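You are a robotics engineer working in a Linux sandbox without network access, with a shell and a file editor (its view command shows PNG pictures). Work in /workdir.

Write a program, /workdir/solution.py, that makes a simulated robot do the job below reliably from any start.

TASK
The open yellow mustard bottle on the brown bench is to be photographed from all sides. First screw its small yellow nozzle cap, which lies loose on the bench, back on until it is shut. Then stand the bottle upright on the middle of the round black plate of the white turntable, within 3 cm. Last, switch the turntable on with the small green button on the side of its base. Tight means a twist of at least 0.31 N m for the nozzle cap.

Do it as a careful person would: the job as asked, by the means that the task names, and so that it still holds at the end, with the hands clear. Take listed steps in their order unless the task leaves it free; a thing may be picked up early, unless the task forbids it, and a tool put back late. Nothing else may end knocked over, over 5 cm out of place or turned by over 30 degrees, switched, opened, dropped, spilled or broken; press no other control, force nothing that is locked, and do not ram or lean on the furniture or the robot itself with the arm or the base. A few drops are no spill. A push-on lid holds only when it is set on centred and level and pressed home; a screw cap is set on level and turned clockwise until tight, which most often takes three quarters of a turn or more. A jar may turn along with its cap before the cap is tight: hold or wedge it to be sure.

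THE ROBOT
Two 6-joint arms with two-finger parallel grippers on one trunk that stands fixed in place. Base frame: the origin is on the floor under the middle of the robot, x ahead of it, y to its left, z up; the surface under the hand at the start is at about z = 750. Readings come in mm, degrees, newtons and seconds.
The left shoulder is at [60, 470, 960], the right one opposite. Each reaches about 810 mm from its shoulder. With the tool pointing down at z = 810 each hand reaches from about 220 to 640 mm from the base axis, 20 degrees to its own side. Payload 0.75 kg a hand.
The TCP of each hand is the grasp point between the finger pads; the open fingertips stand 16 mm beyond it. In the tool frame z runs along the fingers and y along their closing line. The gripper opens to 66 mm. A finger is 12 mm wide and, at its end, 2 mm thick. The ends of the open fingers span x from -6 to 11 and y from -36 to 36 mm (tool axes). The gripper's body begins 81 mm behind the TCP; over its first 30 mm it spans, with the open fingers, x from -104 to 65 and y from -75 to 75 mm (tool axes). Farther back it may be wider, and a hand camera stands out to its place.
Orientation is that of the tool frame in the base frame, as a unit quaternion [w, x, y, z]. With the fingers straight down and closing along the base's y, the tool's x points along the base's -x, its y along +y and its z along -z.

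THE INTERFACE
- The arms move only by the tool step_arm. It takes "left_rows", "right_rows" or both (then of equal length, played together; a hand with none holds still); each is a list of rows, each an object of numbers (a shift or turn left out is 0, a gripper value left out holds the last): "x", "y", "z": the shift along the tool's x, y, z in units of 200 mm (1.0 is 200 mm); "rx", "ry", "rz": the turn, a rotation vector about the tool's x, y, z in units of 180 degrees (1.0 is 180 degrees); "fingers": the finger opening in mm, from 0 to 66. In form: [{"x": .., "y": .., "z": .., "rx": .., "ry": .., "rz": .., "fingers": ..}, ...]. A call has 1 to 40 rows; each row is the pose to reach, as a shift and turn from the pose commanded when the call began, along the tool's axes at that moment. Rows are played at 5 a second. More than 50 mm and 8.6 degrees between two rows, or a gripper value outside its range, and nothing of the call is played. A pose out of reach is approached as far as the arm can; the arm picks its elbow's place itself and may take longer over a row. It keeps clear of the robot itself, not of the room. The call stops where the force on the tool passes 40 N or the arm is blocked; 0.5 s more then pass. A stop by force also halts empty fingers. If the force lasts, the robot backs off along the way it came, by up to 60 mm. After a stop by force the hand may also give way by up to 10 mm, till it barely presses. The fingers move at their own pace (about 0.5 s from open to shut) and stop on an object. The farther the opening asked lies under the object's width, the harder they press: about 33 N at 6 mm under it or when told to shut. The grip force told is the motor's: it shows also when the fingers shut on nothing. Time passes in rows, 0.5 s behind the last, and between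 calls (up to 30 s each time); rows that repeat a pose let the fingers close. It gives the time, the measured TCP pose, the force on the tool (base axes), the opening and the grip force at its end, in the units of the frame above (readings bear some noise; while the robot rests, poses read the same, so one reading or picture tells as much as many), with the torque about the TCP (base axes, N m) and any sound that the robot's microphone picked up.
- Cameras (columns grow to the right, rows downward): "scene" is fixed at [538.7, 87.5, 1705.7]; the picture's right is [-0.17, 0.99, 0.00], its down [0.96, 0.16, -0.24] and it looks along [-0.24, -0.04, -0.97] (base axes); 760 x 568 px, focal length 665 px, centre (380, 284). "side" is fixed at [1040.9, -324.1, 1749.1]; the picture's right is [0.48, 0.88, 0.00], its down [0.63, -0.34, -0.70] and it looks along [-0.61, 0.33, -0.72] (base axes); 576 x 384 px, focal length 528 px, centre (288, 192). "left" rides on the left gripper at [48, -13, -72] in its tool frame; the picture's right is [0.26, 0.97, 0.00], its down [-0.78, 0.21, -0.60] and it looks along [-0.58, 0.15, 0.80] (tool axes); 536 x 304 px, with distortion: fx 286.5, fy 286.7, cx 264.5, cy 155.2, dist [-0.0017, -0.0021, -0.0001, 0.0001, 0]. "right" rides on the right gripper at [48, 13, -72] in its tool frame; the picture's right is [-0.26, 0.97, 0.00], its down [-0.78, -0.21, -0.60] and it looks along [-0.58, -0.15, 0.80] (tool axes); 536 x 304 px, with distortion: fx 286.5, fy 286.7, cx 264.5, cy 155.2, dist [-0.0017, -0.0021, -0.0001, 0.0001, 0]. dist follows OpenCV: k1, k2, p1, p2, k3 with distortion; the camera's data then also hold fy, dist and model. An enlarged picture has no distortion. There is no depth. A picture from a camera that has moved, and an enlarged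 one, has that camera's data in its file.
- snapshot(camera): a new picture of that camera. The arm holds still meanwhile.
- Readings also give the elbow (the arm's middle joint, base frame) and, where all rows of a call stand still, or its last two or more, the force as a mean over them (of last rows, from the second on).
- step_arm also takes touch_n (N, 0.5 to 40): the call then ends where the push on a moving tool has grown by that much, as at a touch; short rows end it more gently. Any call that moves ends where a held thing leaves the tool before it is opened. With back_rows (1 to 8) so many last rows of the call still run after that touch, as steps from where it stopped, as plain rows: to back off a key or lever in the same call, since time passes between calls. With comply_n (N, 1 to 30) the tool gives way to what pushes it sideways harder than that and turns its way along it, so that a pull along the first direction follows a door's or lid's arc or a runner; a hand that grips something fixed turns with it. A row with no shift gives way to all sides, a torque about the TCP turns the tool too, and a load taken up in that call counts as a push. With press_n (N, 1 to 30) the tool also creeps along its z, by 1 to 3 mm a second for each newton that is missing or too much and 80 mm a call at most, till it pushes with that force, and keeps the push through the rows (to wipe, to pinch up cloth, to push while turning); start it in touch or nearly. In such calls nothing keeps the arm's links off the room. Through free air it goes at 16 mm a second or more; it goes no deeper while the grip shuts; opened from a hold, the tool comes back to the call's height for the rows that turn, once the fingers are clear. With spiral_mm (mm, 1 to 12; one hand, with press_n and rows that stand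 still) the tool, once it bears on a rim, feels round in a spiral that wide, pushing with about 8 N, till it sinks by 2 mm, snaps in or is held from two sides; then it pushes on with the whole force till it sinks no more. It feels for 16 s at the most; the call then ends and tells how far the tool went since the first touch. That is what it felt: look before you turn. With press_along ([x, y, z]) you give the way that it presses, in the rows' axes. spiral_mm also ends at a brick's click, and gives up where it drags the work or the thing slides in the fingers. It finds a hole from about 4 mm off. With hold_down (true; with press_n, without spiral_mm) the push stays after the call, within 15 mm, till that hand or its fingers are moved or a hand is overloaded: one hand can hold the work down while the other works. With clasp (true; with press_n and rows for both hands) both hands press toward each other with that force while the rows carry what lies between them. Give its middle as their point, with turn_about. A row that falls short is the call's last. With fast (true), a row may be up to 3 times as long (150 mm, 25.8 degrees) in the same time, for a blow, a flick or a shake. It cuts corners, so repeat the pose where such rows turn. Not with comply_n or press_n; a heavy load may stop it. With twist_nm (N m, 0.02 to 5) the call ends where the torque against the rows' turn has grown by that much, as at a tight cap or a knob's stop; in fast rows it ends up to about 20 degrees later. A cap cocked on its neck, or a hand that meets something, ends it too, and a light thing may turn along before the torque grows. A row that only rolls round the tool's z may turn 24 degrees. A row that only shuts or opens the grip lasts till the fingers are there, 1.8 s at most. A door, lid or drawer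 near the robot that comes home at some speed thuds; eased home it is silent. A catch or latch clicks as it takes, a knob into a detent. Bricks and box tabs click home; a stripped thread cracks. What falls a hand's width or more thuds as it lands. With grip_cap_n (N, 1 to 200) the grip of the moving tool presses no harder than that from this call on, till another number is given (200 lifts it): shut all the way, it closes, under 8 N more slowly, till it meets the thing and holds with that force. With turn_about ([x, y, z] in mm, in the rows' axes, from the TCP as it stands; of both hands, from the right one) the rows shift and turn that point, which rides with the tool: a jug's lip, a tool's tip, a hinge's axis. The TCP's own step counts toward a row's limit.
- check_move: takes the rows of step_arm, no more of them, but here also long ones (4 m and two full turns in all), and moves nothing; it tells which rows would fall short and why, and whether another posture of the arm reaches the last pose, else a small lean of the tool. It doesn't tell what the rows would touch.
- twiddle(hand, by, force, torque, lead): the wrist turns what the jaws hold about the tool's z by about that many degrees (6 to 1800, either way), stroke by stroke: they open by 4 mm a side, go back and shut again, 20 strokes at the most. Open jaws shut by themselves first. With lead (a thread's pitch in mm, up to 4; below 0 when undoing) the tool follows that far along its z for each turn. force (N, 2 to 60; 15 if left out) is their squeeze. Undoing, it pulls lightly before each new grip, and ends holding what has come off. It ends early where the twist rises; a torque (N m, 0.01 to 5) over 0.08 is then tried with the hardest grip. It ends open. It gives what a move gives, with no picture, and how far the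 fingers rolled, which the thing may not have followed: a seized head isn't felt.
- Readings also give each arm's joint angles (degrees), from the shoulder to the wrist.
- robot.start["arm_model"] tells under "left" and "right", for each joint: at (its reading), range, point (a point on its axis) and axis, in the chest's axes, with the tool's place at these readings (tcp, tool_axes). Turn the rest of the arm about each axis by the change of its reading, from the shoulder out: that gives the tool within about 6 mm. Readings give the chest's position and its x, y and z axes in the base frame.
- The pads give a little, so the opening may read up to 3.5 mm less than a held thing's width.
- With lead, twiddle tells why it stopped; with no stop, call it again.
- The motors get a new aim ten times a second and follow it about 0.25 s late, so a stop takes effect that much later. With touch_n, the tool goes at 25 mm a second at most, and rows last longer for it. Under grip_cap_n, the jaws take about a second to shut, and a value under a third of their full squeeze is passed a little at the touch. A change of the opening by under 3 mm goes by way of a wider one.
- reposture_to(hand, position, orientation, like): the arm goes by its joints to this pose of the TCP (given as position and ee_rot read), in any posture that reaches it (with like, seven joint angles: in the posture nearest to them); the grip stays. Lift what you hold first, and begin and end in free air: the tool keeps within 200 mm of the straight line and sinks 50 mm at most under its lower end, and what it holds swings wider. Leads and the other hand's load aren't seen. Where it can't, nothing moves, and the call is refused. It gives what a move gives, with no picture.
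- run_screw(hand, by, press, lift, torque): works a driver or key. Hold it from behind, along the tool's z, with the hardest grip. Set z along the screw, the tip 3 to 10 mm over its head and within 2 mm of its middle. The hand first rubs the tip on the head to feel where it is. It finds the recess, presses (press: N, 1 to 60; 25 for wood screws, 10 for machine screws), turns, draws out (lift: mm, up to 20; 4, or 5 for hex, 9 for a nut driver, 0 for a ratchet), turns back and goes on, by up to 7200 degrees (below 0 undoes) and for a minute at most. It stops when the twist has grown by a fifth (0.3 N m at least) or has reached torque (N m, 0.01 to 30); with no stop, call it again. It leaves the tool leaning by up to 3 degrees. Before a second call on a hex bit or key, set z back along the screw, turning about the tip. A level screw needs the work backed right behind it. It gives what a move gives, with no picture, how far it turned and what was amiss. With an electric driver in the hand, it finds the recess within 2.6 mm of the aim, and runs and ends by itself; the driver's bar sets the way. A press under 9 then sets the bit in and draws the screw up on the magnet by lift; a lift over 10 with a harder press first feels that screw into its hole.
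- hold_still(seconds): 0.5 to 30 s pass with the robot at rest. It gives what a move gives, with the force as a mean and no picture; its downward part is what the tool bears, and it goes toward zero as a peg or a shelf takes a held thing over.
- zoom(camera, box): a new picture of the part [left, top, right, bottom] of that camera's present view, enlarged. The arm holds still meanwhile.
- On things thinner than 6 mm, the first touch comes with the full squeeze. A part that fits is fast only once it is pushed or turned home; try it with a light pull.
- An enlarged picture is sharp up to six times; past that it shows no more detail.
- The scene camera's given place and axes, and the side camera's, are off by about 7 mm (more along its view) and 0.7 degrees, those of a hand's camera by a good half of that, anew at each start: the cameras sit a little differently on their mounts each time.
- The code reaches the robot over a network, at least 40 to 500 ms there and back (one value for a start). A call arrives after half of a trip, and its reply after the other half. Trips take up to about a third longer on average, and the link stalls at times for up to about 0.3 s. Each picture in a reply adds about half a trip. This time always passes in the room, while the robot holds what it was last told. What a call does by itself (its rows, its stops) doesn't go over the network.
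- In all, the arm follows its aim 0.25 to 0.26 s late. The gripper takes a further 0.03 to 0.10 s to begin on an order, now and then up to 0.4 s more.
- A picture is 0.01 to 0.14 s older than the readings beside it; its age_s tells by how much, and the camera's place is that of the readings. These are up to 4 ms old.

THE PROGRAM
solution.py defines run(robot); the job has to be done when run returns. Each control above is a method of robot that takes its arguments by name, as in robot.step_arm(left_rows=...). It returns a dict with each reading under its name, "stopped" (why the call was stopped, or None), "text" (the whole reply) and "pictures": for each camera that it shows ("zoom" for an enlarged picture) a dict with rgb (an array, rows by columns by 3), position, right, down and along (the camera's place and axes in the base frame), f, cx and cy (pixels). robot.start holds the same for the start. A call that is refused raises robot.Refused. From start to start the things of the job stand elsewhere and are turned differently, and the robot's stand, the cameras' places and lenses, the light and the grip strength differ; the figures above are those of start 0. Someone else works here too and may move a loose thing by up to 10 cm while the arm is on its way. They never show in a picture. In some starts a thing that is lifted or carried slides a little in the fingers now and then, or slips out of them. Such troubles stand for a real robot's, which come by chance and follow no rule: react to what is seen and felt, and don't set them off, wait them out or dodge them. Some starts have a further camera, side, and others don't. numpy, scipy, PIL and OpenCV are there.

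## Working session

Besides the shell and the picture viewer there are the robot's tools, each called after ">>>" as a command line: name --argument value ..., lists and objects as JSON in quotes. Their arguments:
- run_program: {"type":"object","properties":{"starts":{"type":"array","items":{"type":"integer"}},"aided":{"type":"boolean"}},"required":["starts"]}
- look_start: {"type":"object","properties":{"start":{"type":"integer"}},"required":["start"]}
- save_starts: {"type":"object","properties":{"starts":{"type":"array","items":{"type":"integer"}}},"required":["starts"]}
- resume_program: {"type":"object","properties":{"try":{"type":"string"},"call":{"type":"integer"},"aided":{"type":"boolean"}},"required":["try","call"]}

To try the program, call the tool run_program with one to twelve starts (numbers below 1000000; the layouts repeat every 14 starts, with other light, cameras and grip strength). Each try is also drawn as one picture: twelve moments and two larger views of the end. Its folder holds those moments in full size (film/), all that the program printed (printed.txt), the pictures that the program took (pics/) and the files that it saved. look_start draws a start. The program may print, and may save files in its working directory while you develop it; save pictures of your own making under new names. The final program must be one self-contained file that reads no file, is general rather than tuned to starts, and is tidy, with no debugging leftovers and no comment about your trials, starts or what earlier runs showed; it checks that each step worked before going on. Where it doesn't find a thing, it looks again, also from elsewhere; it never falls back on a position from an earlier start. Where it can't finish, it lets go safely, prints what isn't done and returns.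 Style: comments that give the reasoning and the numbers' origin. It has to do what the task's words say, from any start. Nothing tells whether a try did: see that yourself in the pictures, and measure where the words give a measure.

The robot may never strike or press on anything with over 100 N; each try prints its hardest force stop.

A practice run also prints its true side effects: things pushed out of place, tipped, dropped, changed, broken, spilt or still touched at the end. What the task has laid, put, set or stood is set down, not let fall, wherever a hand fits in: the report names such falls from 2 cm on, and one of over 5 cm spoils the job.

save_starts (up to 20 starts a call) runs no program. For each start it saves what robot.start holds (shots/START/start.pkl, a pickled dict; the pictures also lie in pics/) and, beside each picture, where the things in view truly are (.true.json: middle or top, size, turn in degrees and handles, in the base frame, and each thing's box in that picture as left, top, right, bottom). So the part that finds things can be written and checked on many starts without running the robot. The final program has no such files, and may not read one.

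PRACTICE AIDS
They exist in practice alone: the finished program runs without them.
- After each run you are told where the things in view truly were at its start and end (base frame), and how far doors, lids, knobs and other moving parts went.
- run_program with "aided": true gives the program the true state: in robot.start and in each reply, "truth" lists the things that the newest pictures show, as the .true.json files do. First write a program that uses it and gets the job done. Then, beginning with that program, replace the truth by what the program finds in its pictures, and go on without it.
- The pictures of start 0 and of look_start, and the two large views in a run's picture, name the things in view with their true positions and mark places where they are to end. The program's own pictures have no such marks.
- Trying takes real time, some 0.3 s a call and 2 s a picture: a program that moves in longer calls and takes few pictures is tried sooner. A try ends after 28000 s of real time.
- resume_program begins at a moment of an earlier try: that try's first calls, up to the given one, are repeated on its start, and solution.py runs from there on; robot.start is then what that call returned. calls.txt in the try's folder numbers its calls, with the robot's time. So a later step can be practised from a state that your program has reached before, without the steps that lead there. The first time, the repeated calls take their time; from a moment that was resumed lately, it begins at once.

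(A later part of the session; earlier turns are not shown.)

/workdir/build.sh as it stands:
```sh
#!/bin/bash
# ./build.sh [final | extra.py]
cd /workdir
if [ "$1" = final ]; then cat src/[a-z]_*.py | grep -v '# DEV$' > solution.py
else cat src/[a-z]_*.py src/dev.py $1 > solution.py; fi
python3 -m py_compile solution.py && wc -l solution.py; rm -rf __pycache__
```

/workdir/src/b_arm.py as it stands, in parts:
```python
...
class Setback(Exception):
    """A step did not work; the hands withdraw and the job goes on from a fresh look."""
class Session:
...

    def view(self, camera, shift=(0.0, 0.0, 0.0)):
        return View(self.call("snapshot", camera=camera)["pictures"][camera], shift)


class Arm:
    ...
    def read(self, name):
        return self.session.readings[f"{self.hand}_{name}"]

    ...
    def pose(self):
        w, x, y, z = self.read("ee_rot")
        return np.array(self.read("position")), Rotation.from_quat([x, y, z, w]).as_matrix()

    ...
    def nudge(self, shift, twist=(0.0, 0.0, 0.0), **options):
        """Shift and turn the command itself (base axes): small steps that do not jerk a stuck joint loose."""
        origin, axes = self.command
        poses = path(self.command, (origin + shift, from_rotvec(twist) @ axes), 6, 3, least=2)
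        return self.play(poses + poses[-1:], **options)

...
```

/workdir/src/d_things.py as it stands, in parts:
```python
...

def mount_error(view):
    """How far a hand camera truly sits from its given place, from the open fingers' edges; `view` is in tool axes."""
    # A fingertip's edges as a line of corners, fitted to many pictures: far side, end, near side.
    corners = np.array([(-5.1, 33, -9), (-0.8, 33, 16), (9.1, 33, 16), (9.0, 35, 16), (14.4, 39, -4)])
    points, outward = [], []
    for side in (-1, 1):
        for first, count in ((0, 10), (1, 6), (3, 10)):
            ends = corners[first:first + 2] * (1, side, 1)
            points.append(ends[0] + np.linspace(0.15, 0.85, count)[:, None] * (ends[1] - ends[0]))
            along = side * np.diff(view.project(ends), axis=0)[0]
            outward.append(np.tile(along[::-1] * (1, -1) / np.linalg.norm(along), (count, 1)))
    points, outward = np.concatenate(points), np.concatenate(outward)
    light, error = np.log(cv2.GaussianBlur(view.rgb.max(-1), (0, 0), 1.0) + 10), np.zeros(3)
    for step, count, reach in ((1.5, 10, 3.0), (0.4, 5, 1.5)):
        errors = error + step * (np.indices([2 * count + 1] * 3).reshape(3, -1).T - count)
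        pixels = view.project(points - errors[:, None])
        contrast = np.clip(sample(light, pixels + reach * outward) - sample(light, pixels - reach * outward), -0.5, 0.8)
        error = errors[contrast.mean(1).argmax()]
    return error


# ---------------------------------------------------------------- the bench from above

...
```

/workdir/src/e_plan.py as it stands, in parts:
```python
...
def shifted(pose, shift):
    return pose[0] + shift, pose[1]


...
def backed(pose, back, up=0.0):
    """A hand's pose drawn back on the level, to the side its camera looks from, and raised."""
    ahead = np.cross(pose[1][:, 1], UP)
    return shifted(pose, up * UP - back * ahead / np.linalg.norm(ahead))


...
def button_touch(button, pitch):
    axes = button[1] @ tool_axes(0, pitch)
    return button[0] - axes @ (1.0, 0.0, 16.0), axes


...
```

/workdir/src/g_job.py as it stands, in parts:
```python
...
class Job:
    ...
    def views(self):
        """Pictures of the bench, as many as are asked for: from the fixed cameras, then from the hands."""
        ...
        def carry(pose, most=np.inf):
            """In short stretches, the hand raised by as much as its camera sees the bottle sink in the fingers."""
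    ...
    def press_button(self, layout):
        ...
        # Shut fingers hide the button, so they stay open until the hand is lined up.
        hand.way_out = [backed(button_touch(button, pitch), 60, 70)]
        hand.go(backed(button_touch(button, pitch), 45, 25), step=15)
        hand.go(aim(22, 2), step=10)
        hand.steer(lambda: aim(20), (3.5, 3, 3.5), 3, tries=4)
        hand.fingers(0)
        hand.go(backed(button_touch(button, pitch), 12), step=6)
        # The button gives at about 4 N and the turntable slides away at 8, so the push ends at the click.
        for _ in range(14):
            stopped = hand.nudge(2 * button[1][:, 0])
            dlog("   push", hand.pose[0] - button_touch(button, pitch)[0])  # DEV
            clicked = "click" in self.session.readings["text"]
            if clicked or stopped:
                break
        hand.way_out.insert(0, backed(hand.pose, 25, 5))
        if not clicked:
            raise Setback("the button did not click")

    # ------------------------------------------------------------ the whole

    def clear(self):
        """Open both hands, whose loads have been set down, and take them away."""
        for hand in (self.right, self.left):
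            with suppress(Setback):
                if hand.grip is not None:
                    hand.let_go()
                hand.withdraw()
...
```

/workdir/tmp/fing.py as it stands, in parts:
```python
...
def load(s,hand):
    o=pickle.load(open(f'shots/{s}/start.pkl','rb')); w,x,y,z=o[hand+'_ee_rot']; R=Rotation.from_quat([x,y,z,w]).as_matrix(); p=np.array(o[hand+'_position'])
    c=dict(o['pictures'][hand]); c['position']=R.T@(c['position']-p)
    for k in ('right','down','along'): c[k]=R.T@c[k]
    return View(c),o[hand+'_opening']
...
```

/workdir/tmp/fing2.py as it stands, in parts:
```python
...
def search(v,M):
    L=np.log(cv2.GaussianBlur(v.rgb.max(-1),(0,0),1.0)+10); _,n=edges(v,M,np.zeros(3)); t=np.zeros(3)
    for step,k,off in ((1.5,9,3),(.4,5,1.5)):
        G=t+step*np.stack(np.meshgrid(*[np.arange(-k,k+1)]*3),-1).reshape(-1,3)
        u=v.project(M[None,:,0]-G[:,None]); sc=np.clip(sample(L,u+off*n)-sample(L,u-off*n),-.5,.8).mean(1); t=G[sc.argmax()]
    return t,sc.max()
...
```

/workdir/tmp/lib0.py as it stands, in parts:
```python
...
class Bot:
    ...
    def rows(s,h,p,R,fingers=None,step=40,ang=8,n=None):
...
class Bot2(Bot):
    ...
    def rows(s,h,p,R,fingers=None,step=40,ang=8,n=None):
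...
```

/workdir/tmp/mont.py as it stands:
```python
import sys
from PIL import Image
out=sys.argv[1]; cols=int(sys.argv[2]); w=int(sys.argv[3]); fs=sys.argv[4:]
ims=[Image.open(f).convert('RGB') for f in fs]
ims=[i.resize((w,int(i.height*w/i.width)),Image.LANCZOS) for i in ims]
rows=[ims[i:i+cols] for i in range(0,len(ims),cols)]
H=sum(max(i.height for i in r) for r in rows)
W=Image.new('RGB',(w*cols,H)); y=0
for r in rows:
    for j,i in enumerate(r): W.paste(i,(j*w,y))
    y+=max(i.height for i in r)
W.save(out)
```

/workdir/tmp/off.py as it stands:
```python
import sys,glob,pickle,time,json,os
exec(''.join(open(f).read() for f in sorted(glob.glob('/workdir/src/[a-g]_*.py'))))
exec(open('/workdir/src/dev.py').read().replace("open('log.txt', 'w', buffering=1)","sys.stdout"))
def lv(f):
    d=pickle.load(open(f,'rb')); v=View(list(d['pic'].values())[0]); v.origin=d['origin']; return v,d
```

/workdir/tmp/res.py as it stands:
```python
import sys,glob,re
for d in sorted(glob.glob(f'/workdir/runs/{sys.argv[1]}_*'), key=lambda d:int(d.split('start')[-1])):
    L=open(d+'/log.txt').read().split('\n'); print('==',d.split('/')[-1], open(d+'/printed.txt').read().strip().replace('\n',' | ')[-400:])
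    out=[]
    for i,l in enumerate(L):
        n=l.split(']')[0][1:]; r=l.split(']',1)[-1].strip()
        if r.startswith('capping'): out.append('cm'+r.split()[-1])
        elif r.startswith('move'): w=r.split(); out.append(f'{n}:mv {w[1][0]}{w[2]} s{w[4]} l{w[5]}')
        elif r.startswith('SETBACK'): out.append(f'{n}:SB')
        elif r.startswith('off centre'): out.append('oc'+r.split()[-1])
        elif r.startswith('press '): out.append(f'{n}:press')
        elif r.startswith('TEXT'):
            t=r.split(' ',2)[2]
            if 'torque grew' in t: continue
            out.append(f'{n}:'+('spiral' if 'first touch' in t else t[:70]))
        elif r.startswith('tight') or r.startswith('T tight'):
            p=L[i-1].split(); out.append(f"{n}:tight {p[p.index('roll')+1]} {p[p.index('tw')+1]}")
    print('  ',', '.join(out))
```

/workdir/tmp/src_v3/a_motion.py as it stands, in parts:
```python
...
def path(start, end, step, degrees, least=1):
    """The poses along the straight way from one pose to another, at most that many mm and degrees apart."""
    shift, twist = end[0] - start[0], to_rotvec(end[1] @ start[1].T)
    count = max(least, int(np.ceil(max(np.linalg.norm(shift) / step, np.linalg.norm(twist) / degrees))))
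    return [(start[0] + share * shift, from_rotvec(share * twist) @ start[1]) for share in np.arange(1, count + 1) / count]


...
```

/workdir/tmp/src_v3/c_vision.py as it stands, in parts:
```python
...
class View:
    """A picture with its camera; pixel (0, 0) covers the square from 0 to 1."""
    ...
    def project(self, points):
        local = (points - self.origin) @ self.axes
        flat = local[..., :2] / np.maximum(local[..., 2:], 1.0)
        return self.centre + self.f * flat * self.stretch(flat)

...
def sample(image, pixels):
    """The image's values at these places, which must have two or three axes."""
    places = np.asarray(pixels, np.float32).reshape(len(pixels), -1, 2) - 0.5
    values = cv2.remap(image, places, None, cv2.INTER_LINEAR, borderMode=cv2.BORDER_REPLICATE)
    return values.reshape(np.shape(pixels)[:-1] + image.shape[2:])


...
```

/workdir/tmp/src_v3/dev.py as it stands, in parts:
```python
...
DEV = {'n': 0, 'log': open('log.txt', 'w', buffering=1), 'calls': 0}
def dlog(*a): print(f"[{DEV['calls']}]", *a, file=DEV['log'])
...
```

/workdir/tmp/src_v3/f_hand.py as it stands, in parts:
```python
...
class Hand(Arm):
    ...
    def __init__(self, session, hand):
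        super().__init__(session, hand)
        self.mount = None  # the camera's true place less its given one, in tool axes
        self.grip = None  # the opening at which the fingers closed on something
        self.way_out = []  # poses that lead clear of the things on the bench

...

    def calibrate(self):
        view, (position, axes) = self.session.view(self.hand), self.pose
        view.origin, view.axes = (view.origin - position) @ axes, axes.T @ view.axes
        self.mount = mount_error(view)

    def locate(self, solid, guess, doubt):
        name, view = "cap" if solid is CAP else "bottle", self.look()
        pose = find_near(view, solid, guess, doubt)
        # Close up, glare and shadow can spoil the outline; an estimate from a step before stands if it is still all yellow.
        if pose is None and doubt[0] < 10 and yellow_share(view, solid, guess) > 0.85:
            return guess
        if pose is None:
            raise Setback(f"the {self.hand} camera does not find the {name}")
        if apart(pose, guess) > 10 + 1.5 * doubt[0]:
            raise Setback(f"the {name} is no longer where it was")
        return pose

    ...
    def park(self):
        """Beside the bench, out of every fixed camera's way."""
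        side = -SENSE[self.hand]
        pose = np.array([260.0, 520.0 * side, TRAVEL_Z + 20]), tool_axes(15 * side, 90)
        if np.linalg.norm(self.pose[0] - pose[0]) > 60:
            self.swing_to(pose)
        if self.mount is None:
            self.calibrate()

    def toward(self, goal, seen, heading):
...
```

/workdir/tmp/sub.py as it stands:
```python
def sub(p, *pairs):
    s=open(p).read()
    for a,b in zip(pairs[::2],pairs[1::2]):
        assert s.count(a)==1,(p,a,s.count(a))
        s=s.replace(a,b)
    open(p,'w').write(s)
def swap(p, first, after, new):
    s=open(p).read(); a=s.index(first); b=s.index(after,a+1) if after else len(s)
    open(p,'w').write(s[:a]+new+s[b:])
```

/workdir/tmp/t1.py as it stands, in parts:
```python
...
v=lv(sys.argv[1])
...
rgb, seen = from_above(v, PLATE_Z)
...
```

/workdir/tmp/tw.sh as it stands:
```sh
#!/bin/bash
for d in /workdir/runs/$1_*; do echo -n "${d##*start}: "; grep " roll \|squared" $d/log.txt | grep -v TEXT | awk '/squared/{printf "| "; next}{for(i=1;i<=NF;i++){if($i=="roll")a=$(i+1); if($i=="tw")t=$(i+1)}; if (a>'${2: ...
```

```bash
cd /workdir; python3 tmp/res.py 042 | grep -v "^== [0-9a-z_]* $" | cut -c1-330
```

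```text
== 042_start124 Setback: the button did not click.
   cm-49, 5:mv r70 s0 l30, cm12, 146:tight 351.6 0.62, oc236, 158:mv l40 s40 l90, oc16, 209:press, 218:heard: click, 232:SB, oc17
   cm-22, 7:mv r55 s0 l30, cm25, 169:tight 354.5 0.69, oc271, 181:mv l40 s0 l90, oc6, 234:press, 248:heard: click, oc7
== 042_start126 Setback: the bottle slides in the fingers.
   cm-154, 5:mv l10 s80 l30, 29:SB, cm-101, 33:mv l55 s80 l90, cm10, 213:tight 364.1 0.66, oc267, 224:mv l25 s0 l90, oc7, 280:press, 294:heard: click, oc9
   cm-87, 5:mv r70 s0 l30, cm26, 153:tight 356.2 0.62, oc222, 165:mv l40 s0 l90, oc7, 221:press, 238:heard: click, oc6
   cm-66, 6:mv r55 s0 l90, cm10, 64:mv l55 s0 l30, cm16, 151:spiral, 220:tight 357.4 0.62, oc225, 231:mv l40 s0 l90, oc6, 283:press, 298:heard: click, oc6
   cm-74, 5:mv l55 s0 l30, cm19, 107:spiral, 193:tight 383.4 0.73, oc276, 204:mv l40 s0 l90, oc8, 260:press, 276:heard: click, oc9
   cm-85, 6:mv r55 s80 l30, cm-22, 49:mv l55 s0 l30, cm14, 130:spiral, 220:tight 452.3 0.7, oc268, 231:mv l40 s0 l90, oc4, 286:press, 300:heard: click, oc5
   cm-35, 6:mv l55 s0 l30, cm8, 98:spiral, 168:tight 353.8 0.66, oc265, 179:mv l25 s0 l90, oc13, 231:press, 246:heard: click, oc12
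   cm-67, 6:mv r70 s0 l30, cm40, 152:tight 357.6 0.67, oc258, 164:mv l25 s0 l90, oc6, 218:press, 235:heard: click, oc7
   cm-12, 5:mv r55 s0 l30, cm24, 103:spiral, 222:tight 362.8 0.64, oc212, 233:mv l25 s0 l90, oc2, 284:press, 298:heard: click, oc3
== 042_start134 Setback: the bottle slides in the fingers.
   cm-99, 6:mv r70 s0 l30, cm27, 147:tight 359.6 0.69, oc233, 159:mv l25 s0 l90, 184:SB, oc251, 188:mv l25 s40 l90, oc14, 241:press, 255:heard: click, oc16
   cm-22, 6:mv r70 s0 l90, cm43, 111:spiral, 180:tight 390.1 0.63, oc291, 191:mv l25 s0 l90, oc10, 254:press, 266:heard: click, oc10
```

```bash
cd /workdir; awk '/\] press /{f=1} f' runs/042_start124/log.txt | sed 's/  */ /g; s/\[ /[/g' | cut -c1-130 | head -22; tmp/tw.sh 042 318 | grep "^129\|^130\|^135"; for d in runs/04[012]_*; do echo -n "${d##*start}: "; awk '/\] press /{f=1} f' $d/log.txt | awk '/button w/{w=w" "$4} /push/{p=$0} /click/{c=1} c&&/push/{sub(/.*push/,"",p); print w, p; exit}'; done | sed 's/  */ /g' | paste - - | cut -c1-170; ls runs/042_start124/f21*
```

```text
[209] press left 62 [325. 44.7 769. ]
[210] mv l [257.9 48.6 1052.9] err [-0.5 3.4 -7.1] [1. 0.7 0.2] q [76 15 75 -27 84 77] 65.8 
[211] mv l [257.3 44.8 853. ] err [-1.1 -0.4 -0.6] [0.1 -0.2 -0.3] q [76 27 98 -35 53 96] 65.8 
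[212] button w 17.0 aspect 0.8
[213] mv l [292.9 43.6 797.9] err [-0.4 -1.5 -0.4] [0.4 0.1 -0.2] q [72 35 96 -38 47 97] 65.8 
[214] button w 19.8 aspect 0.8
[215] mv l [314.6 42.8 774.2] err [-0.1 -0.5 0.6] [-0.5 -0.2 0. ] q [69 39 94 -40 43 98] 65.8 
[216] button w 19.8 aspect 0.79
[216] steer [0.8 -0. 3.4] [-0.4 0.2 0.2]
[218] TEXT step_arm heard: click
[218] mv l [320.3 41.2 770.7] err [-3.2 -1.5 -0.1] [-0.1 0.3 -0.1] q [69 40 93 -39 43 96] 0.1 
[219] push [-15.3 -1.7 -0.9]
[220] push [-15.2 -2. -1.2]
[221] push [-14.6 -2.5 -1.3]
[222] push [-12.9 -4. -0.9]
[223] push [-11.8 -4.7 -0.9]
[224] push [-10.4 -5. -0.6]
[225] push [-8.9 -5.3 -0.6]
[226] push [-7.4 -5.7 -0.4]
[227] push [-6.9 -5.8 -0.5]
[228] push [-4.2 -6.4 0.1]
[229] push [-1.9 -7.1 0.5]
129: | | 330:11 350:14 361:-6 362:11 362:25 363:35 364:40 364:43 366:45 366:51 367:48 368:54 369:56 370:56 371:55 372:59 374:56 | 374:6 374:21 374:34 375:56 375:62 376:57 377:66 378:63 379:63 380:68 381:63 382:67 383:73 
130: | | | 323:7 342:7 362:9 383:3 403:6 | 422:10 436:3 437:23 437:31 438:39 439:40 439:47 441:44 441:46 442:47 443:50 444:54 445:56 446:56 447:62 448:57 449:64 450:54 451:69 452:70 
135: | | 319:2 339:5 359:2 | 376:0 376:13 377:26 378:28 379:28 380:36 381:36 382:39 382:47 383:50 384:42 385:49 386:51 387:51 388:55 389:64 390:63 
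112: 20.8 19.3 19.8 [-5.2 -0.7 -2.2]	113: 21.3 18.8 20.0 [-7.5 -1.4 -1.2]
114: 18.8 19.8 19.5 [-2.1 -1. -1. ]	115: 20.7 19.4 19.8 [-1.3 -0.7 -1.1]
116: 20.4 19.4 19.2 19.6 [-3. -1.4 -0.3]	117: 16.6 20.6 19.6 [-6.1 0.8 -1.9]
118: 20.7 19.1 19.8 [-1.7 -2.2 -2. ]	119: 17.5 20.0 19.8 [-4.8 -1.7 -1.5]
120: 18.2 19.2 19.5 19.8 [-0.4 0. -0.2]	121: 20.6 18.6 19.8 [-3.2 0.3 -1.1]
122: 123: 17.6 19.3 19.6 19.6 [-6.2 -0.8 -0.9]	112: 20.8 19.0 20.0 [-6.4 -1.4 -0.6]
119: 122: 17.5 19.1 19.2 19.5 [-4.7 -1.3 -1. ]	124: 17.0 19.8 19.8 [-15.3 -1.7 -0.9]
125: 20.8 17.9 19.4 [-3.7 0.2 0.4]	126: 21.0 19.2 19.9 [-4.4 -0.3 -1.9]
127: 17.8 19.3 19.3 19.8 [-1.2 -2.1 -0.4]	128: 18.5 19.5 19.8 [-3.3 -1.1 -1.7]
129: 19.2 19.9 19.9 [-0.4 -1.2 -1.4]	130: 19.1 19.6 19.4 [-2.9 -0.7 -0.4]
131: 19.0 19.4 19.8 [-2. -0.2 -1.7]	132: 20.4 18.9 19.2 19.8 [-1.7 -0.7 0.1]
133: 18.6 19.8 19.8 [-3.9 -0.7 -0.2]	134: 18.2 19.8 19.8 [-4.2 -1.1 -1.1]
135: 17.2 19.5 19.5 [-7.6 -0.5 0.7]	
runs/042_start124/f212.png
runs/042_start124/f214.png
runs/042_start124/f216.png
```

```bash
cd /workdir; R=runs/042_start124; python3 tmp/mont.py tmp/v.png 3 500 $R/f212.png $R/f214.png $R/f216.png; grep -B3 -A3 "button w" runs/042_start135/log.txt | tail -8 | cut -c1-140;  awk '/ down /{f=1} /\] press /{exit} /square /{print; exit} /held|spiral|touched|TEXT/{print}' runs/042_start130/log.txt | tail -8 | cut -c1-200; grep "fit2" runs/042_start130/log.txt | sed 's/.*cap-neck//; s/capmid.*//' | tail -14 | tr '\n' ';' | sed 's/  */ /g'
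```

```text
[257]     button w 17.2 aspect 0.8
[258]    mv l [329.8 158.5 798.7] err [ 0.2 -1.4  1.1] [-0.1 -0.   0.1] q [ 64  24 121 -64  35 118] 65.9 
[259]     button w 19.5 aspect 0.73
[260]    mv l [354.8 155.7 780. ] err [ 2.5 -1.1 -0.9] [-0.2 -0.2  0. ] q [ 60  29 118 -67  33 119] 65.9 
[261]     button w 19.5 aspect 0.78
[261]      steer [1.1 0.3 0.8] [-0.1  0.2  0.1]
[263]    mv l [362.3 156.6 779.4] err [-0.   0.6  0.7] [-0.   0.1  0.3] q [ 59  29 117 -66  33 117] 0.0 
[264]    push [-10.5   0.5   0.4]
[120]      held [ 4.7  0.1 18.1] [-1.2  0.5]
[122]      held [ 4.7  0.2 18. ] [-1.2  0.4]
[128]    touched
[129]      held [ 5.6  0.3 18. ] [-5.6  0.2]
[130]    TEXT step_arm the right tool went since the first touch: [-1.6, -2.1, -2.5] | stopped in row 3 (right hand): it sank and bears again, or is held from two sides; the commanded pose is now the 
[130]    spiralled
[131]      held [ 5.7  0.5 17.7] [-7.7  0.2]
[131] square [ 1.5 -2.1  0.7] 4.2
 [-0.2 -0.5 -4.2] capup [ 3.8 -2.9] ; [-0.2 -0. -4.5] capup [-0.7 0.8] ; [-0.2 0.1 -4.8] capup [-0.5 0.9] ; [ 0.1 0. -5. ] capup [-0.8 1. ] ; [ 0.1 0. -5.2] capup [-0.7 1. ] ; [ 0.1 0. -5.1] capup [-0.8 0.9] ; [ 0.2 0. -5.1] capup [-1. 1.] ; [ 0.3 0. -5.1] capup [-0.9 1. ] ; [-0.1 -0. -5.9] capup [-0.7 0.9] ; [ 0.2 0. -6.1] capup [-0.9 1. ] ; [-0.4 0.1 -6.5] capup [-0.9 1. ] ; [ 0. 0. -7.1] capup [-0.8 1.1] ; [-0.3 0.1 -7.9] capup [-0.7 0.9] ; [ 0. -0. -8.2] capup [-0.9 1.1] ;
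```

View /workdir/tmp/v.png

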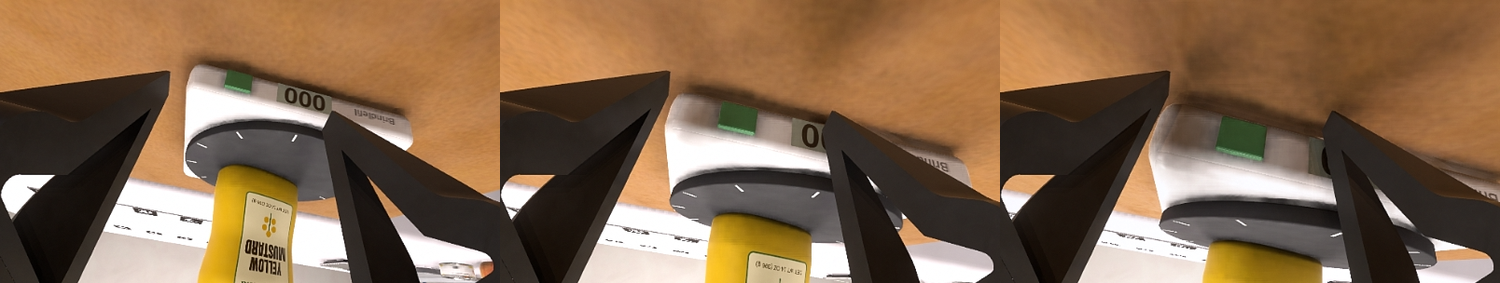

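```bash
cd /workdir; cat > tmp/t4.py <<'EOF'
exec(open('/workdir/tmp/off.py').read())
import re
def pv(f):
    j=json.load(open(f[:-4]+'.json')); j['rgb']=np.array(Image.open(f).convert('RGB')); return View(j)
def tool(v,hand):
    s=-1 if hand=='left' else 1
    v.origin=np.array([48,13*s,-72.]); a=np.array([[-0.26*s,0.97,0],[-0.78,-0.21*s,-0.60],[-0.58,-0.15*s,0.80]]).T; u,_,w=np.linalg.svd(a); v.axes=u@w; return v
for d in sorted(sum((glob.glob(f'/workdir/runs/{r}_*') for r in sys.argv[1:]),[])):
    fs=sorted(glob.glob(d+'/pics/*_left.png')); L=open(d+'/log.txt').read()
    m=re.search(r'press (\w+) (\d+)[\s\S]*?click[\s\S]*?push (\[[^]]*\])',L)
    print(d[-3:], mount_error(tool(pv(fs[1]),'left')), mount_error(tool(pv(fs[-1]),'left')), m and m.groups())
EOF
python3 tmp/t4.py 040 042
```

```text
112 [-5.6  2.2  4.1] [-5.2  2.3  3.3] ('left', '55', '[-5.2 -0.7 -2.2]')
113 [2.3 1.1 2.6] [ 5.6  2.2 -5.9] ('left', '55', '[-7.5 -1.4 -1.2]')
114 [ 3.   0.7 -4.5] [ 3.4  0.4 -5.7] ('left', '55', '[-2.1 -1.  -1. ]')
115 [ 0.7  0.4 -3.3] [ 0.8  0.  -3.5] ('left', '62', '[-1.3 -0.7 -1.1]')
116 [-3.   0.7  3.4] [  4.5   4.5 -14.6] ('left', '55', '[-3.  -1.4 -0.3]')
117 [0.  1.9 6.8] [0.4 1.9 6. ] ('left', '55', '[-6.1  0.8 -1.9]')
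118 [-1.5  1.5 -0.7] [ 1.5  3.  -7.9] ('left', '55', '[-1.7 -2.2 -2. ]')
119 [ 3.  -2.2 -0.7] [ 3.  -2.2 -0.7] ('left', '62', '[-4.8 -1.7 -1.5]')
120 [-0.4  0.   3.8] [ 0.  -0.4  3. ] ('left', '62', '[-0.4  0.  -0.2]')
121 [ 4.9  1.5 -6. ] [  8.3   3.  -14.3] ('left', '55', '[-3.2  0.3 -1.1]')
122 [ 3.   0.  -8.6] [ 1.5 -5.6  6.1] None
123 [1.1 3.  3.8] [1.1 3.  4.2] ('left', '62', '[-6.2 -0.8 -0.9]')
124 [-1.5 -1.1 10.9] [ 4.8 -1.9 -8.5] ('left', '62', '[-15.3  -1.7  -0.9]')
125 [-2.6  3.7  2.2] [ 0.4  5.6 -5.7] ('left', '55', '[-3.7  0.2  0.4]')
126 [ 6.7  0.4 -2.9] [ 6.7  0.4 -2.9] ('left', '55', '[-4.4 -0.3 -1.9]')
127 [1.1 4.9 2.7] [1.5 4.5 1.1] ('left', '62', '[-1.2 -2.1 -0.4]')
128 [-0.8  1.5  4.6] [-0.4  1.5  3.8] ('left', '62', '[-3.3 -1.1 -1.7]')
129 [-1.1  0.   3.3] [ 0.4  0.4 -0.5] ('left', '62', '[-0.4 -1.2 -1.4]')
130 [ 5.6 -0.7 -3.3] [ 5.6 -0.7 -3.3] ('left', '62', '[-2.9 -0.7 -0.4]')
131 [ 1.5 -0.8 -0.8] [ 1.9 -0.7 -1.5] ('left', '55', '[-2.  -0.2 -1.7]')
132 [ 0.7  1.9 -0.7] [ 4.1  3.7 -9.3] ('left', '55', '[-1.7 -0.7  0.1]')
133 [ 4.1 -3.7 -4.8] [ 6.  -3.4 -9.8] ('left', '55', '[-3.9 -0.7 -0.2]')
134 [-1.5  6.4  2.7] [ 0.8  3.4 -6. ] ('left', '55', '[-4.2 -1.1 -1.1]')
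135 [2.3 0.4 1.8] [ 4.9  1.9 -4.1] ('left', '55', '[-7.6 -0.5  0.7]')
```

```bash
cd /workdir; cat > tmp/t5.py <<'EOF'
exec(open('/workdir/tmp/t4.py').read().split('for d in')[0])
corners = np.array([(-5.1, 33, -9), (-0.8, 33, 16), (9.1, 33, 16), (9.0, 35, 16), (14.4, 39, -4)])
out=[]
for d in sys.argv[1:]:
    fs=sorted(glob.glob(f'/workdir/runs/{d}/pics/*_left.png')); row=[]
    for f in (fs[1],fs[-1]):
        v=tool(pv(f),'left'); e=mount_error(v); im=cv2.resize((255*(v.rgb/255).clip(0,1)**0.6).astype(np.uint8),None,fx=2,fy=2)
        for s in (-1,1):
            for u in v.project(corners*(1,s,1)-e): cv2.circle(im,tuple((2*u).astype(int).tolist()),3,(255,0,0),-1)
        row.append(im[100:480,160:900])
    out.append(np.hstack(row))
Image.fromarray(np.vstack(out)).save('/workdir/tmp/v.png')
EOF
python3 tmp/t5.py 042_start124 040_start113
```

```text
(no output)
```

View /workdir/tmp/v.png

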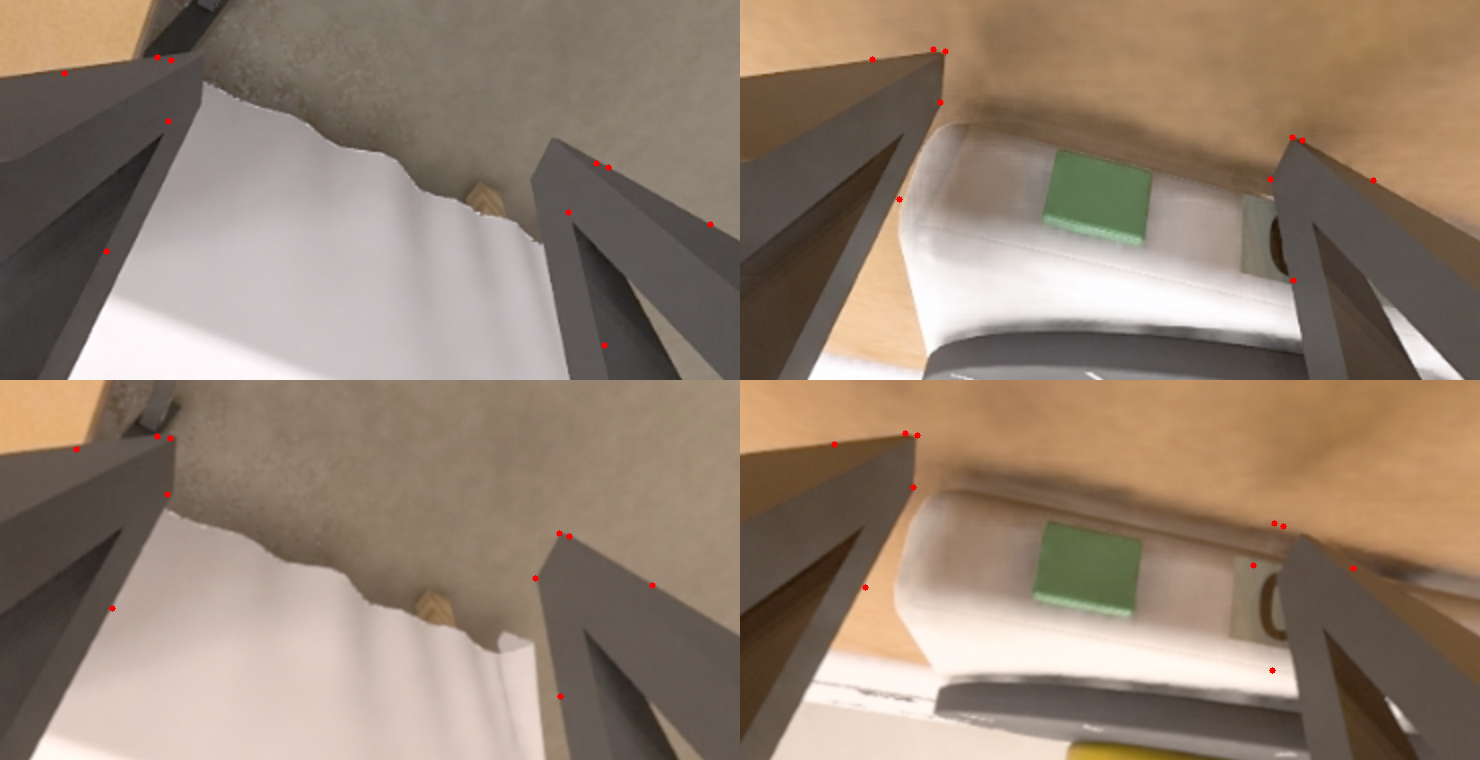

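```bash
cd /workdir; cat > tmp/t6.py <<'EOF'
exec(open('/workdir/tmp/t4.py').read().split('for d in')[0])
from multiprocessing import Pool
def fit(views, top=0.8, low=-0.5, wend=6):
    view=views[0]
    corners = np.array([(-5.1, 33, -9), (-0.8, 33, 16), (9.1, 33, 16), (9.0, 35, 16), (14.4, 39, -4)])
    points, outward = [], []
    for side in (-1, 1):
        for first, count in ((0, 10), (1, wend), (3, 10)):
            ends = corners[first:first + 2] * (1, side, 1)
            points.append(ends[0] + np.linspace(0.15, 0.85, count)[:, None] * (ends[1] - ends[0]))
            along = side * np.diff(view.project(ends), axis=0)[0]
            outward.append(np.tile(along[::-1] * (1, -1) / np.linalg.norm(along), (count, 1)))
    points, outward = np.concatenate(points), np.concatenate(outward)
    light, error = np.dstack([np.log(cv2.GaussianBlur(v.rgb.max(-1), (0, 0), 1.0) + 10) for v in views]*(2 if len(views)==1 else 1)), np.zeros(3)
    for step, count, reach in ((1.2, 12, 3.0), (0.3, 6, 1.5)):
        errors = error + step * (np.indices([2 * count + 1] * 3).reshape(3, -1).T - count)
        pixels = view.project(points - errors[:, None])
        contrast = np.concatenate([np.clip(sample(light[...,i], pixels + reach * outward) - sample(light[...,i], pixels - reach * outward), low, top) for i in range(light.shape[2])],1)
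        error = errors[contrast.mean(1).argmax()]
    return error
def one(a):
    d,h=a; fs=sorted(glob.glob(d+f'/pics/*_{h}.png')); V=[tool(pv(f),h) for f in fs[:5]]
    T=fit(V,0.4,-0.2,10)
    return d[-12:],h,T,[mount_error(V[1])-T, fit(V[:1])-T, fit(V[1:2],0.3,-0.2,10)-T, fit(V[:2])-T, fit(V[:2],0.3,-0.2,10)-T, fit(V[:2],0.5,-0.2,10)-T]
A=[(d,h) for r in sys.argv[1:] for d in sorted(glob.glob(f'/workdir/runs/{r}_*')) for h in ('left','right')]
cv2.setNumThreads(1)
R=Pool(4).map(one,A); E=np.array([np.linalg.norm(r[3],axis=1) for r in R])
print(len(R),'std',np.std([r[2] for r in R],0),'max',np.max(np.abs([r[2] for r in R]),0)); print('n>2',(E>2).sum(0),'max',E.max(0),'median',np.median(E,0))
for r,e in zip(R,E):
    if e.max()>2.5: print(*r[:3],e)
EOF
nproc; time python3 tmp/t6.py 034 035 040 042
```

```text
2
92 std [3.2 2.6 4.2] max [8.4 6.6 9.9]
n>2 [6 1 8 0 0 0] max [20.6  8.3 17.   1.2  1.6  1.2] median [0.6 0.4 0.6 0.4 0.6 0.3]
/034_start11 left [ 6.  -1.2 -3.6] [6.9 0.3 0.8 0.4 0.6 0. ]
s/034_start4 left [ 0.9  1.8 -2.1] [0.9 8.3 0.5 0.9 0.5 0.7]
035_start105 right [-0.3 -1.8  1.8] [3.5 0.3 4.1 0.3 0.9 0.6]
035_start106 left [0.6 4.2 3. ] [0.4 0.7 3.7 0.6 1.2 0.9]
035_start106 right [0.3 2.1 1.8] [0.2 0.4 3.2 0.4 1.2 0.9]
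035_start107 right [-3.3 -0.6  5.4] [0.5 0.4 3.6 0.3 0.3 0. ]
040_start119 right [ 1.2 -3.9 -1.8] [ 4.4  0.4 17.   0.6  0.7  0.7]
042_start124 left [ 4.8 -1.8 -8.7] [20.6  0.9  0.7  0.9  1.2  0.4]
042_start132 right [-6.  -5.4  8.7] [3.1 0.5 4.6 0.4 0.7 0. ]
042_start133 right [ 5.7 -1.2  1.5] [0.9 0.7 7.6 0.3 0.6 0.3]
042_start134 left [ 0.9  3.3 -6.3] [9.8 0.7 5.2 1.  1.6 0.7]
real	0m36.772s
user	1m5.446s
sys	0m6.409s
```

```bash
cd /workdir; cat > /tmp/ed.py <<'EOF'
import sys; sys.path.insert(0,'/workdir/tmp')
from sub import *
p='/workdir/src/d_things.py'
swap(p,'def mount_error(view):','# ---------------------------------------------------------------- the bench from above','''def mount_error(views):
    """How far a hand camera truly sits from its given place, from the open fingers' edges; the views are in tool axes.

    Before a dark background the struts inside a finger can pass for its edges, so it takes more than one background.
    """
    # A fingertip's edges as a line of corners, measured in hand camera pictures: far side, end, near side.
    corners = np.array([(-5.1, 33, -9), (-0.8, 33, 16), (9.1, 33, 16), (9.0, 35, 16), (14.4, 39, -4)])
    points, outward = [], []
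    for side, first in product((-1, 1), (0, 1, 3)):
        ends = corners[first:first + 2] * (1, side, 1)
        points.append(ends[0] + np.linspace(0.15, 0.85, 10)[:, None] * (ends[1] - ends[0]))
        along = side * np.diff(views[0].project(ends), axis=0)[0]
        outward.append(np.tile(along[::-1] * (1, -1) / np.linalg.norm(along), (10, 1)))
    points, outward, error = np.concatenate(points), np.concatenate(outward), np.zeros(3)
    lights = [np.log(cv2.GaussianBlur(view.rgb.max(-1), (0, 0), 1.0) + 10) for view in views]
    for step, count, reach in ((1.2, 12, 3.0), (0.3, 6, 1.5)):  # out to 14 mm, over three times the stated error
        errors = error + step * (np.indices([2 * count + 1] * 3).reshape(3, -1).T - count)
        pixels = views[0].project(points - errors[:, None])
        contrasts = [sample(light, pixels + reach * outward) - sample(light, pixels - reach * outward) for light in lights]
        error = errors[np.clip(contrasts, -0.2, 0.5).mean((0, 2)).argmax()]
    return error


''')
p='/workdir/src/f_hand.py'
swap(p,'    def calibrate(self):','    def locate(','''    def in_tool_axes(self, view):
        position, axes = self.pose
        view.origin, view.axes = (view.origin - position) @ axes, axes.T @ view.axes
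        return view

''')
sub(p,'''            self.calibrate()
''','''            self.mount = mount_error([self.first_view, self.in_tool_axes(self.session.view(self.hand))])
''',
'''        self.grip = None  # the opening''','''        self.first_view = self.in_tool_axes(View(session.robot.start["pictures"][hand]))
        self.grip = None  # the opening''')
p='/workdir/src/g_job.py'
swap(p,'''        for _ in range(14):
            stopped = hand.nudge''','''    # ------------------------------------------------------------ the whole''','''        for _ in range(14):
            if self.session.heard("click") or hand.nudge(2 * button[1][:, 0]):
                break
            dlog("   push", hand.pose[0] - button_touch(button, pitch)[0])  # DEV
        hand.way_out.insert(0, backed(hand.pose, 25, 5))
        if not self.session.heard("click"):
            raise Setback("the button did not click")

''')
p='/workdir/src/b_arm.py'
sub(p,'''    def view(self, camera''','''    def heard(self, sound):
        return sound in self.readings["text"]

    def view(self, camera''')
EOF
python3 /tmp/ed.py; ./build.sh
cat > tmp/t7.py <<'EOF'
exec(open('/workdir/tmp/t4.py').read().split('for d in')[0])
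for d,h in (('042_start124','left'),('040_start119','right'),('042_start134','left')):
    fs=sorted(glob.glob(f'/workdir/runs/{d}/pics/*_{h}.png')); t=time.process_time(); print(mount_error([tool(pv(f),h) for f in fs[:2]]), time.process_time()-t)
EOF
python3 tmp/t7.py
```

```text
1687 solution.py
[ 5.1 -1.8 -8.4] 0.179049589
[ 0.9 -3.9 -1.2] 0.11946710699999996
[ 0.9  3.6 -5.7] 0.11871816599999996
```

```bash
cd /workdir; cat > tmp/t8.py <<'EOF'
import glob,re,sys,json,numpy as np
T={}
for s in range(14):
    t=json.load(open(sorted(glob.glob(f'/workdir/shots/{s}/pics/*scene*.true.json')+glob.glob(f'/workdir/shots/{s}/*scene*.true.json'))[0]))
    t=t if isinstance(t,list) else t.get('things',t)
    T[s]={x['name']:np.array(x.get('centre') or x.get('top'))[:2] for x in t}
out=[]
for d in sorted(sum((glob.glob(f'/workdir/runs/{r}_*') for r in sys.argv[1:]),[])):
    s=int(d.split('start')[-1]); t=T[s%14]; rows=[]
    for l in open(d+'/log.txt'):
        if 'survey' in l and l.count('array')==3: rows.append([np.array(eval('['+a+']'))[:2] for a in re.findall(r'array\(\[([^]]*)\]',l)])
    b,c,p=rows[0]
    try: e=p-t['turntable plate']; r=[np.linalg.norm(b-e-t['mustard bottle']) if 'mustard bottle' in t else -1, np.linalg.norm(c-e-t['nozzle cap']) if 'nozzle cap' in t else -1, np.linalg.norm(rows[-1][1]-c)]
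    except KeyError: r=[-1]
    out.append(f"{s}:"+'/'.join(str(round(x)) for x in r))
print(' '.join(out))
EOF
python3 tmp/t8.py 034 035 040 042
```

```text
0:4/6/0 1:2/4/0 10:2/3/0 11:1/2/0 12:2/2/0 3:1/3/0 4:2/1/0 5:5/9/0 6:5/6/0 8:1/1/0 100:3/2/0 101:1/2/0 102:3/1/0 103:1/1/0 104:4/4/0 105:2/4/0 106:1/3/1 107:1/2/0 108:1/1/0 109:2/3/0 110:4/4/0 111:2/3/0 112:2/2/0 113:1/3/0 114:7/8/0 115:3/6/0 116:4/3/0 117:0/1/0 118:6/8/0 119:3/4/0 120:1/1/0 121:2/4/0 122:1/0/1 123:4/6/0 124:3/4/0 125:1/2/0 126:4/5/0 127:6/8/0 128:4/4/0 129:2/6/0 130:2/2/0 131:1/3/0 132:5/8/0 133:2/4/0 134:1/1/0 135:1/3/0
```

```bash
cd /workdir; cat > tmp/e23.py <<'EOF'

F = {'bottle': 1, 'cap': 1, 'seat': 1, 'centre': 1, 'blind': 1, 'button': 1}
def once(k):
    if F[k] > 0: F[k] -= 1; dlog('INJECT', k); print('inject', k); return True
    return False
_survey, _fetch, _see, _centre, _fb = Job.survey, Job.fetch_cap, Job.see_both, Job.centre, find_button
def survey(self):
    if not F['bottle'] and once('blind'):
        c, self.cameras = self.cameras, []
        try: return _survey(self)
        finally: self.cameras = c
    L = _survey(self)
    if once('bottle'): L.bottle = shifted(L.bottle, np.array([-10, -75., 0]))
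    return L
def fetch(self, cap, bottle): return _fetch(self, shifted(cap, np.array([55, -55., 0])) if once('cap') else cap, bottle)
def see(self, *a):
    r = _see(self, *a)
    if once('seat'): raise Setback('injected')
    return r
def centre(self, hand, bottle):
    _centre(self, hand, bottle)
    if once('centre'): hand.carry(shifted(hand.pose, np.array([10, 32., 0])))
def find_button(view, guess): return None if once('button') else _fb(view, guess)
Job.survey, Job.fetch_cap, Job.see_both, Job.centre = survey, fetch, see, centre
EOF
./build.sh tmp/e23.py
```

```text
1711 solution.py
```

>>> run_program --starts '[125,131,124]' --aided true

```text
start 125: the program ran to its end; ended at 706 s after 450 calls; force stops 0; side effects: none; picture: runs/043_start125/film.png
truly, at the start (base frame, mm): mustard bottle middle [377.0, 12.0, 830.0], turned 180.0 degrees; photo turntable top [570.0, 150.0, 797.0], turned 0.0 degrees; turntable button middle [473.0, 92.0, 769.0], slid to -0.0 (shut 0.0, open 2.0); nozzle cap middle [351.0, -180.0, 767.0], turned 180.0 degrees; turntable plate middle [570.0, 150.0, 793.0], turned to -0.0 degrees (shut 0.0, open 90.0); photo turntable middle [570.0, 150.0, 768.0], turned -90.0 degrees; soup can middle [571.0, -280.0, 801.0], turned 180.0 degrees; battery pack middle [676.0, 150.0, 769.0], turned -90.0 degrees
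truly, at the end (base frame, mm): mustard bottle middle [570.0, 146.0, 877.0], turned -111.0 degrees; photo turntable top [570.0, 150.0, 797.0], turned -33.0 degrees; turntable button middle [473.0, 92.0, 769.0], slid to -0.0 (shut 0.0, open 2.0)
truly, parts that move: turntable button slides from 0 (shut) to 2 (open) mm: -0 at the start, -0 to 1.3 on the way, -0 at the end; turntable plate turns from 0 (shut) to 90 (open) degrees: -0 at the start, -7.2 to 192.4 on the way, 192.4 at the end
inject bottle
Setback: the bottle is no longer where it was.
inject blind
Setback: no camera finds the upright bottle.
inject cap
Setback: the cap is no longer where it was.
inject seat
Setback: injected.
inject centre
inject button
Setback: the green button is on no side of the base that a hand reaches.

start 131: the program ran to its end; ended at 779 s after 466 calls; force stops 0; side effects: none; picture: runs/043_start131/film.png
truly, at the start (base frame, mm): mustard bottle middle [370.0, 26.0, 830.0], turned 180.0 degrees; photo turntable top [520.0, 200.0, 797.0], turned 0.0 degrees; turntable button middle [423.0, 142.0, 769.0], slid to -0.0 (shut 0.0, open 2.0); nozzle cap middle [308.0, -130.0, 767.0], turned -180.0 degrees; soup can middle [528.0, -230.0, 801.0], turned 180.0 degrees; turntable plate middle [520.0, 200.0, 793.0], turned to -0.0 degrees (shut 0.0, open 90.0); photo turntable middle [520.0, 200.0, 768.0], turned -90.0 degrees
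truly, at the end (base frame, mm): mustard bottle middle [523.0, 195.0, 877.0], turned 109.0 degrees; photo turntable top [520.0, 200.0, 797.0], turned -4.0 degrees; turntable button middle [423.0, 142.0, 769.0], slid to -0.0 (shut 0.0, open 2.0); nozzle cap middle [523.0, 195.0, 966.0], turned 174.0 degrees
truly, parts that move: turntable button slides from 0 (shut) to 2 (open) mm: -0 at the start, -0 to 1 on the way, -0 at the end; turntable plate turns from 0 (shut) to 90 (open) degrees: -0 at the start, -0.4 to 209.6 on the way, 209.6 at the end
inject bottle
Setback: the bottle is no longer where it was.
inject blind
Setback: no camera finds the upright bottle.
inject cap
Setback: the cap is no longer where it was.
inject seat
Setback: injected.
inject centre
inject button
Setback: the green button is on no side of the base that a hand reaches.

start 124: the program crashed; ended at 28 s after 17 calls; force stops 0; side effects: none; picture: runs/043_start124/film.png
truly, at the start (base frame, mm): mustard bottle middle [378.0, -150.0, 830.0], turned 180.0 degrees; photo turntable top [420.0, 100.0, 797.0], turned 0.0 degrees; turntable button middle [323.0, 42.0, 769.0], slid to -0.0 (shut 0.0, open 2.0); turntable plate middle [420.0, 100.0, 793.0], turned to -0.0 degrees (shut 0.0, open 90.0); nozzle cap middle [417.0, -230.0, 767.0], turned 180.0 degrees; photo turntable middle [420.0, 100.0, 768.0], turned -90.0 degrees; battery pack middle [526.0, 100.0, 769.0], turned -90.0 degrees; soup can middle [637.0, -330.0, 801.0], turned 180.0 degrees
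truly, at the end (base frame, mm): mustard bottle middle [378.0, -150.0, 830.0], turned 180.0 degrees; photo turntable top [420.0, 100.0, 797.0], turned 0.0 degrees; turntable button middle [323.0, 42.0, 769.0], slid to -0.0 (shut 0.0, open 2.0)
truly, parts that move: turntable button slides from 0 (shut) to 2 (open) mm: -0 at the start, -0 to -0 on the way, -0 at the end; turntable plate turns from 0 (shut) to 90 (open) degrees: -0 at the start, -0 to -0 on the way, -0 at the end
inject bottle
Setback: the bottle is no longer where it was.
inject blind
Traceback (most recent call last):
  File "solution.py", line 1612, in run
    if not job.advance():
           ~~~~~~~~~~~^^
  File "solution.py", line 1584, in advance
    self.shut_bottle(layout)
    ~~~~~~~~~~~~~~~~^^^^^^^^
  File "solution.py", line 1515, in shut_bottle
    dlog("better", round(better))  # DEV
                   ~~~~~^^^^^^^^
OverflowError: cannot convert float infinity to integer
```

```bash
cd /workdir; for s in 125 131 124; do grep -A7 "INJECT blind" runs/043_start$s/log.txt | grep "survey\|margin" | cut -c1-150; grep "survey" runs/043_start$s/log.txt | head -1; done; F=""; for s in 125 131 124; do for n in $(grep -A7 "INJECT blind" runs/043_start$s/log.txt | grep survey | sed 's/^\[\([0-9]*\)\].*/\1/'); do F="$F runs/043_start$s/f$(printf %03d $n).png"; done; done; python3 tmp/mont.py tmp/v.png 3 500 $F; grep -A14 "SETBACK injected\|INJECT seat" runs/043_start131/log.txt | sed 's/  */ /g' | cut -c1-130 | head -20
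```

```text
[16] survey None None (array([516., 135., 797.]), 2) 114
[19] survey None (array([ 344., -155.,  750.]), 0) (array([516., 135., 797.]), 2) 114
[7] survey (array([375.,  10., 750.]), 1) (array([ 348., -183.,  750.]), 0) (array([568., 149., 797.]), 0) 15
[15] survey None None (array([534., 212., 797.]), -1) 613
[18] survey None (array([ 301., -108.,  750.]), 0) (array([534., 212., 797.]), -1) 613
[6] survey (array([375.,  36., 750.]), -180) (array([ 315., -119.,  750.]), 0) (array([524., 210., 797.]), 0) 47
[14] survey None None (array([428., 122., 797.]), 1) 455
[17] survey (array([ 397., -162.,  750.]), 4) (array([ 446., -247.,  750.]), 0) (array([428., 122., 797.]), 1) 455
[5] survey (array([ 380., -148.,  750.]), -2) (array([ 419., -230.,  750.]), 0) (array([425., 102., 797.]), -1) 0
[142] INJECT seat
[143] T setback noz [343.0, -19.0, 990.0] y149.0 t0 | mus [344.0, -17.0, 830.0] y92.0 t0 [ -1. -2. 160.]
[144] mv r [340.5 -10.5 993.7] err [ 0.1 1.5 -1.1] [-0.2 -0.3 0.1] q [58 39 44 2 95 58] 35.8 
[145] mv r [ 298.5 -61.6 1056.3] err [-1.2 -1.2 -3.7] [-0.8 0.3 0.3] q [ 60 25 56 0 100 59] 35.8 
[146] mv r [ 310.1 -120.1 1043.6] err [ 1.9 3.7 -16.4] [-2.2 1.5 -0.3] q [53 15 74 2 93 25] 35.8 
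[147] mv r [ 308.6 -124.3 808.5] err [ 0.4 -0.5 -0.4] [0.1 0. 0.1] q [ 53 27 102 3 49 22] 35.8 
[148] down [ 308.2 -124.9 803.2] 0.7 [1.2, 2.5, 6.4] [-0.1 -0.4 0.4 0.1 -0.5 -0.3] 
[149] down [ 308.2 -125.1 797.8] 1.3 [1.5, 2.3, 5.3] [-0. -0.4 0.4 0. -0.7 -0.2] 
[150] down [ 308.1 -125. 791.9] 1.4 [1.6, 2.6, 5.5] [-0.1 -0.3 0.4 0.1 -0.6 -0.3] 
[151] down [ 308. -125.2 786.1] 1.6 [2.2, 2.7, 5.6] [-0. -0.3 0.4 0. -0.8 -0.2] 
[152] down [ 307.9 -125.1 781. ] 2.5 [1.3, 3.3, 6.9] [-0. -0.2 0.4 0. -0.9 -0.2] 
[153] down [ 308. -125.1 773.6] 1.1 [1.8, 2.2, 7.0] [-0.1 -0.4 0.3 0.1 -0.6 -0.3] 
[154] down [ 307.5 -125.9 768.8] 2.3 [2.9, 3.2, 8.5] [-0. -0.1 0.1 0.1 -0.6 -0.1] 
[155] down [ 308.2 -125. 768.7] 8.2 [-0.1, 0.5, 22.1] [ 0. 0.7 0.1 -0. -1. 0. ] 
[155] SETBACK injected
[161] mv l [328.3 112.3 846.7] err [-0.8 -1.3 0.4] [ 0.1 -0.2 0.1] q [ 31 34 127 -64 -68 15] 65.8 
[163] mv r [ 263.8 -520.1 1076.7] err [ 3.8 -0.1 -3.3] [0.3 0.9 0.3] q [-14 -28 113 0 95 1] 65.9 
[164] mv l [ 258. 519.5 1076.8] err [-2. -0.5 -3.2] [-0.1 0.5 -0.4] q [-14 -29 114 0 95 1] 65.8 
[165] survey (array([350., -6., 750.]), -267) (array([ 315., -120., 750.]), 0) (array([524., 210., 797.]), 0) 47
[165] capping margin 10
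```

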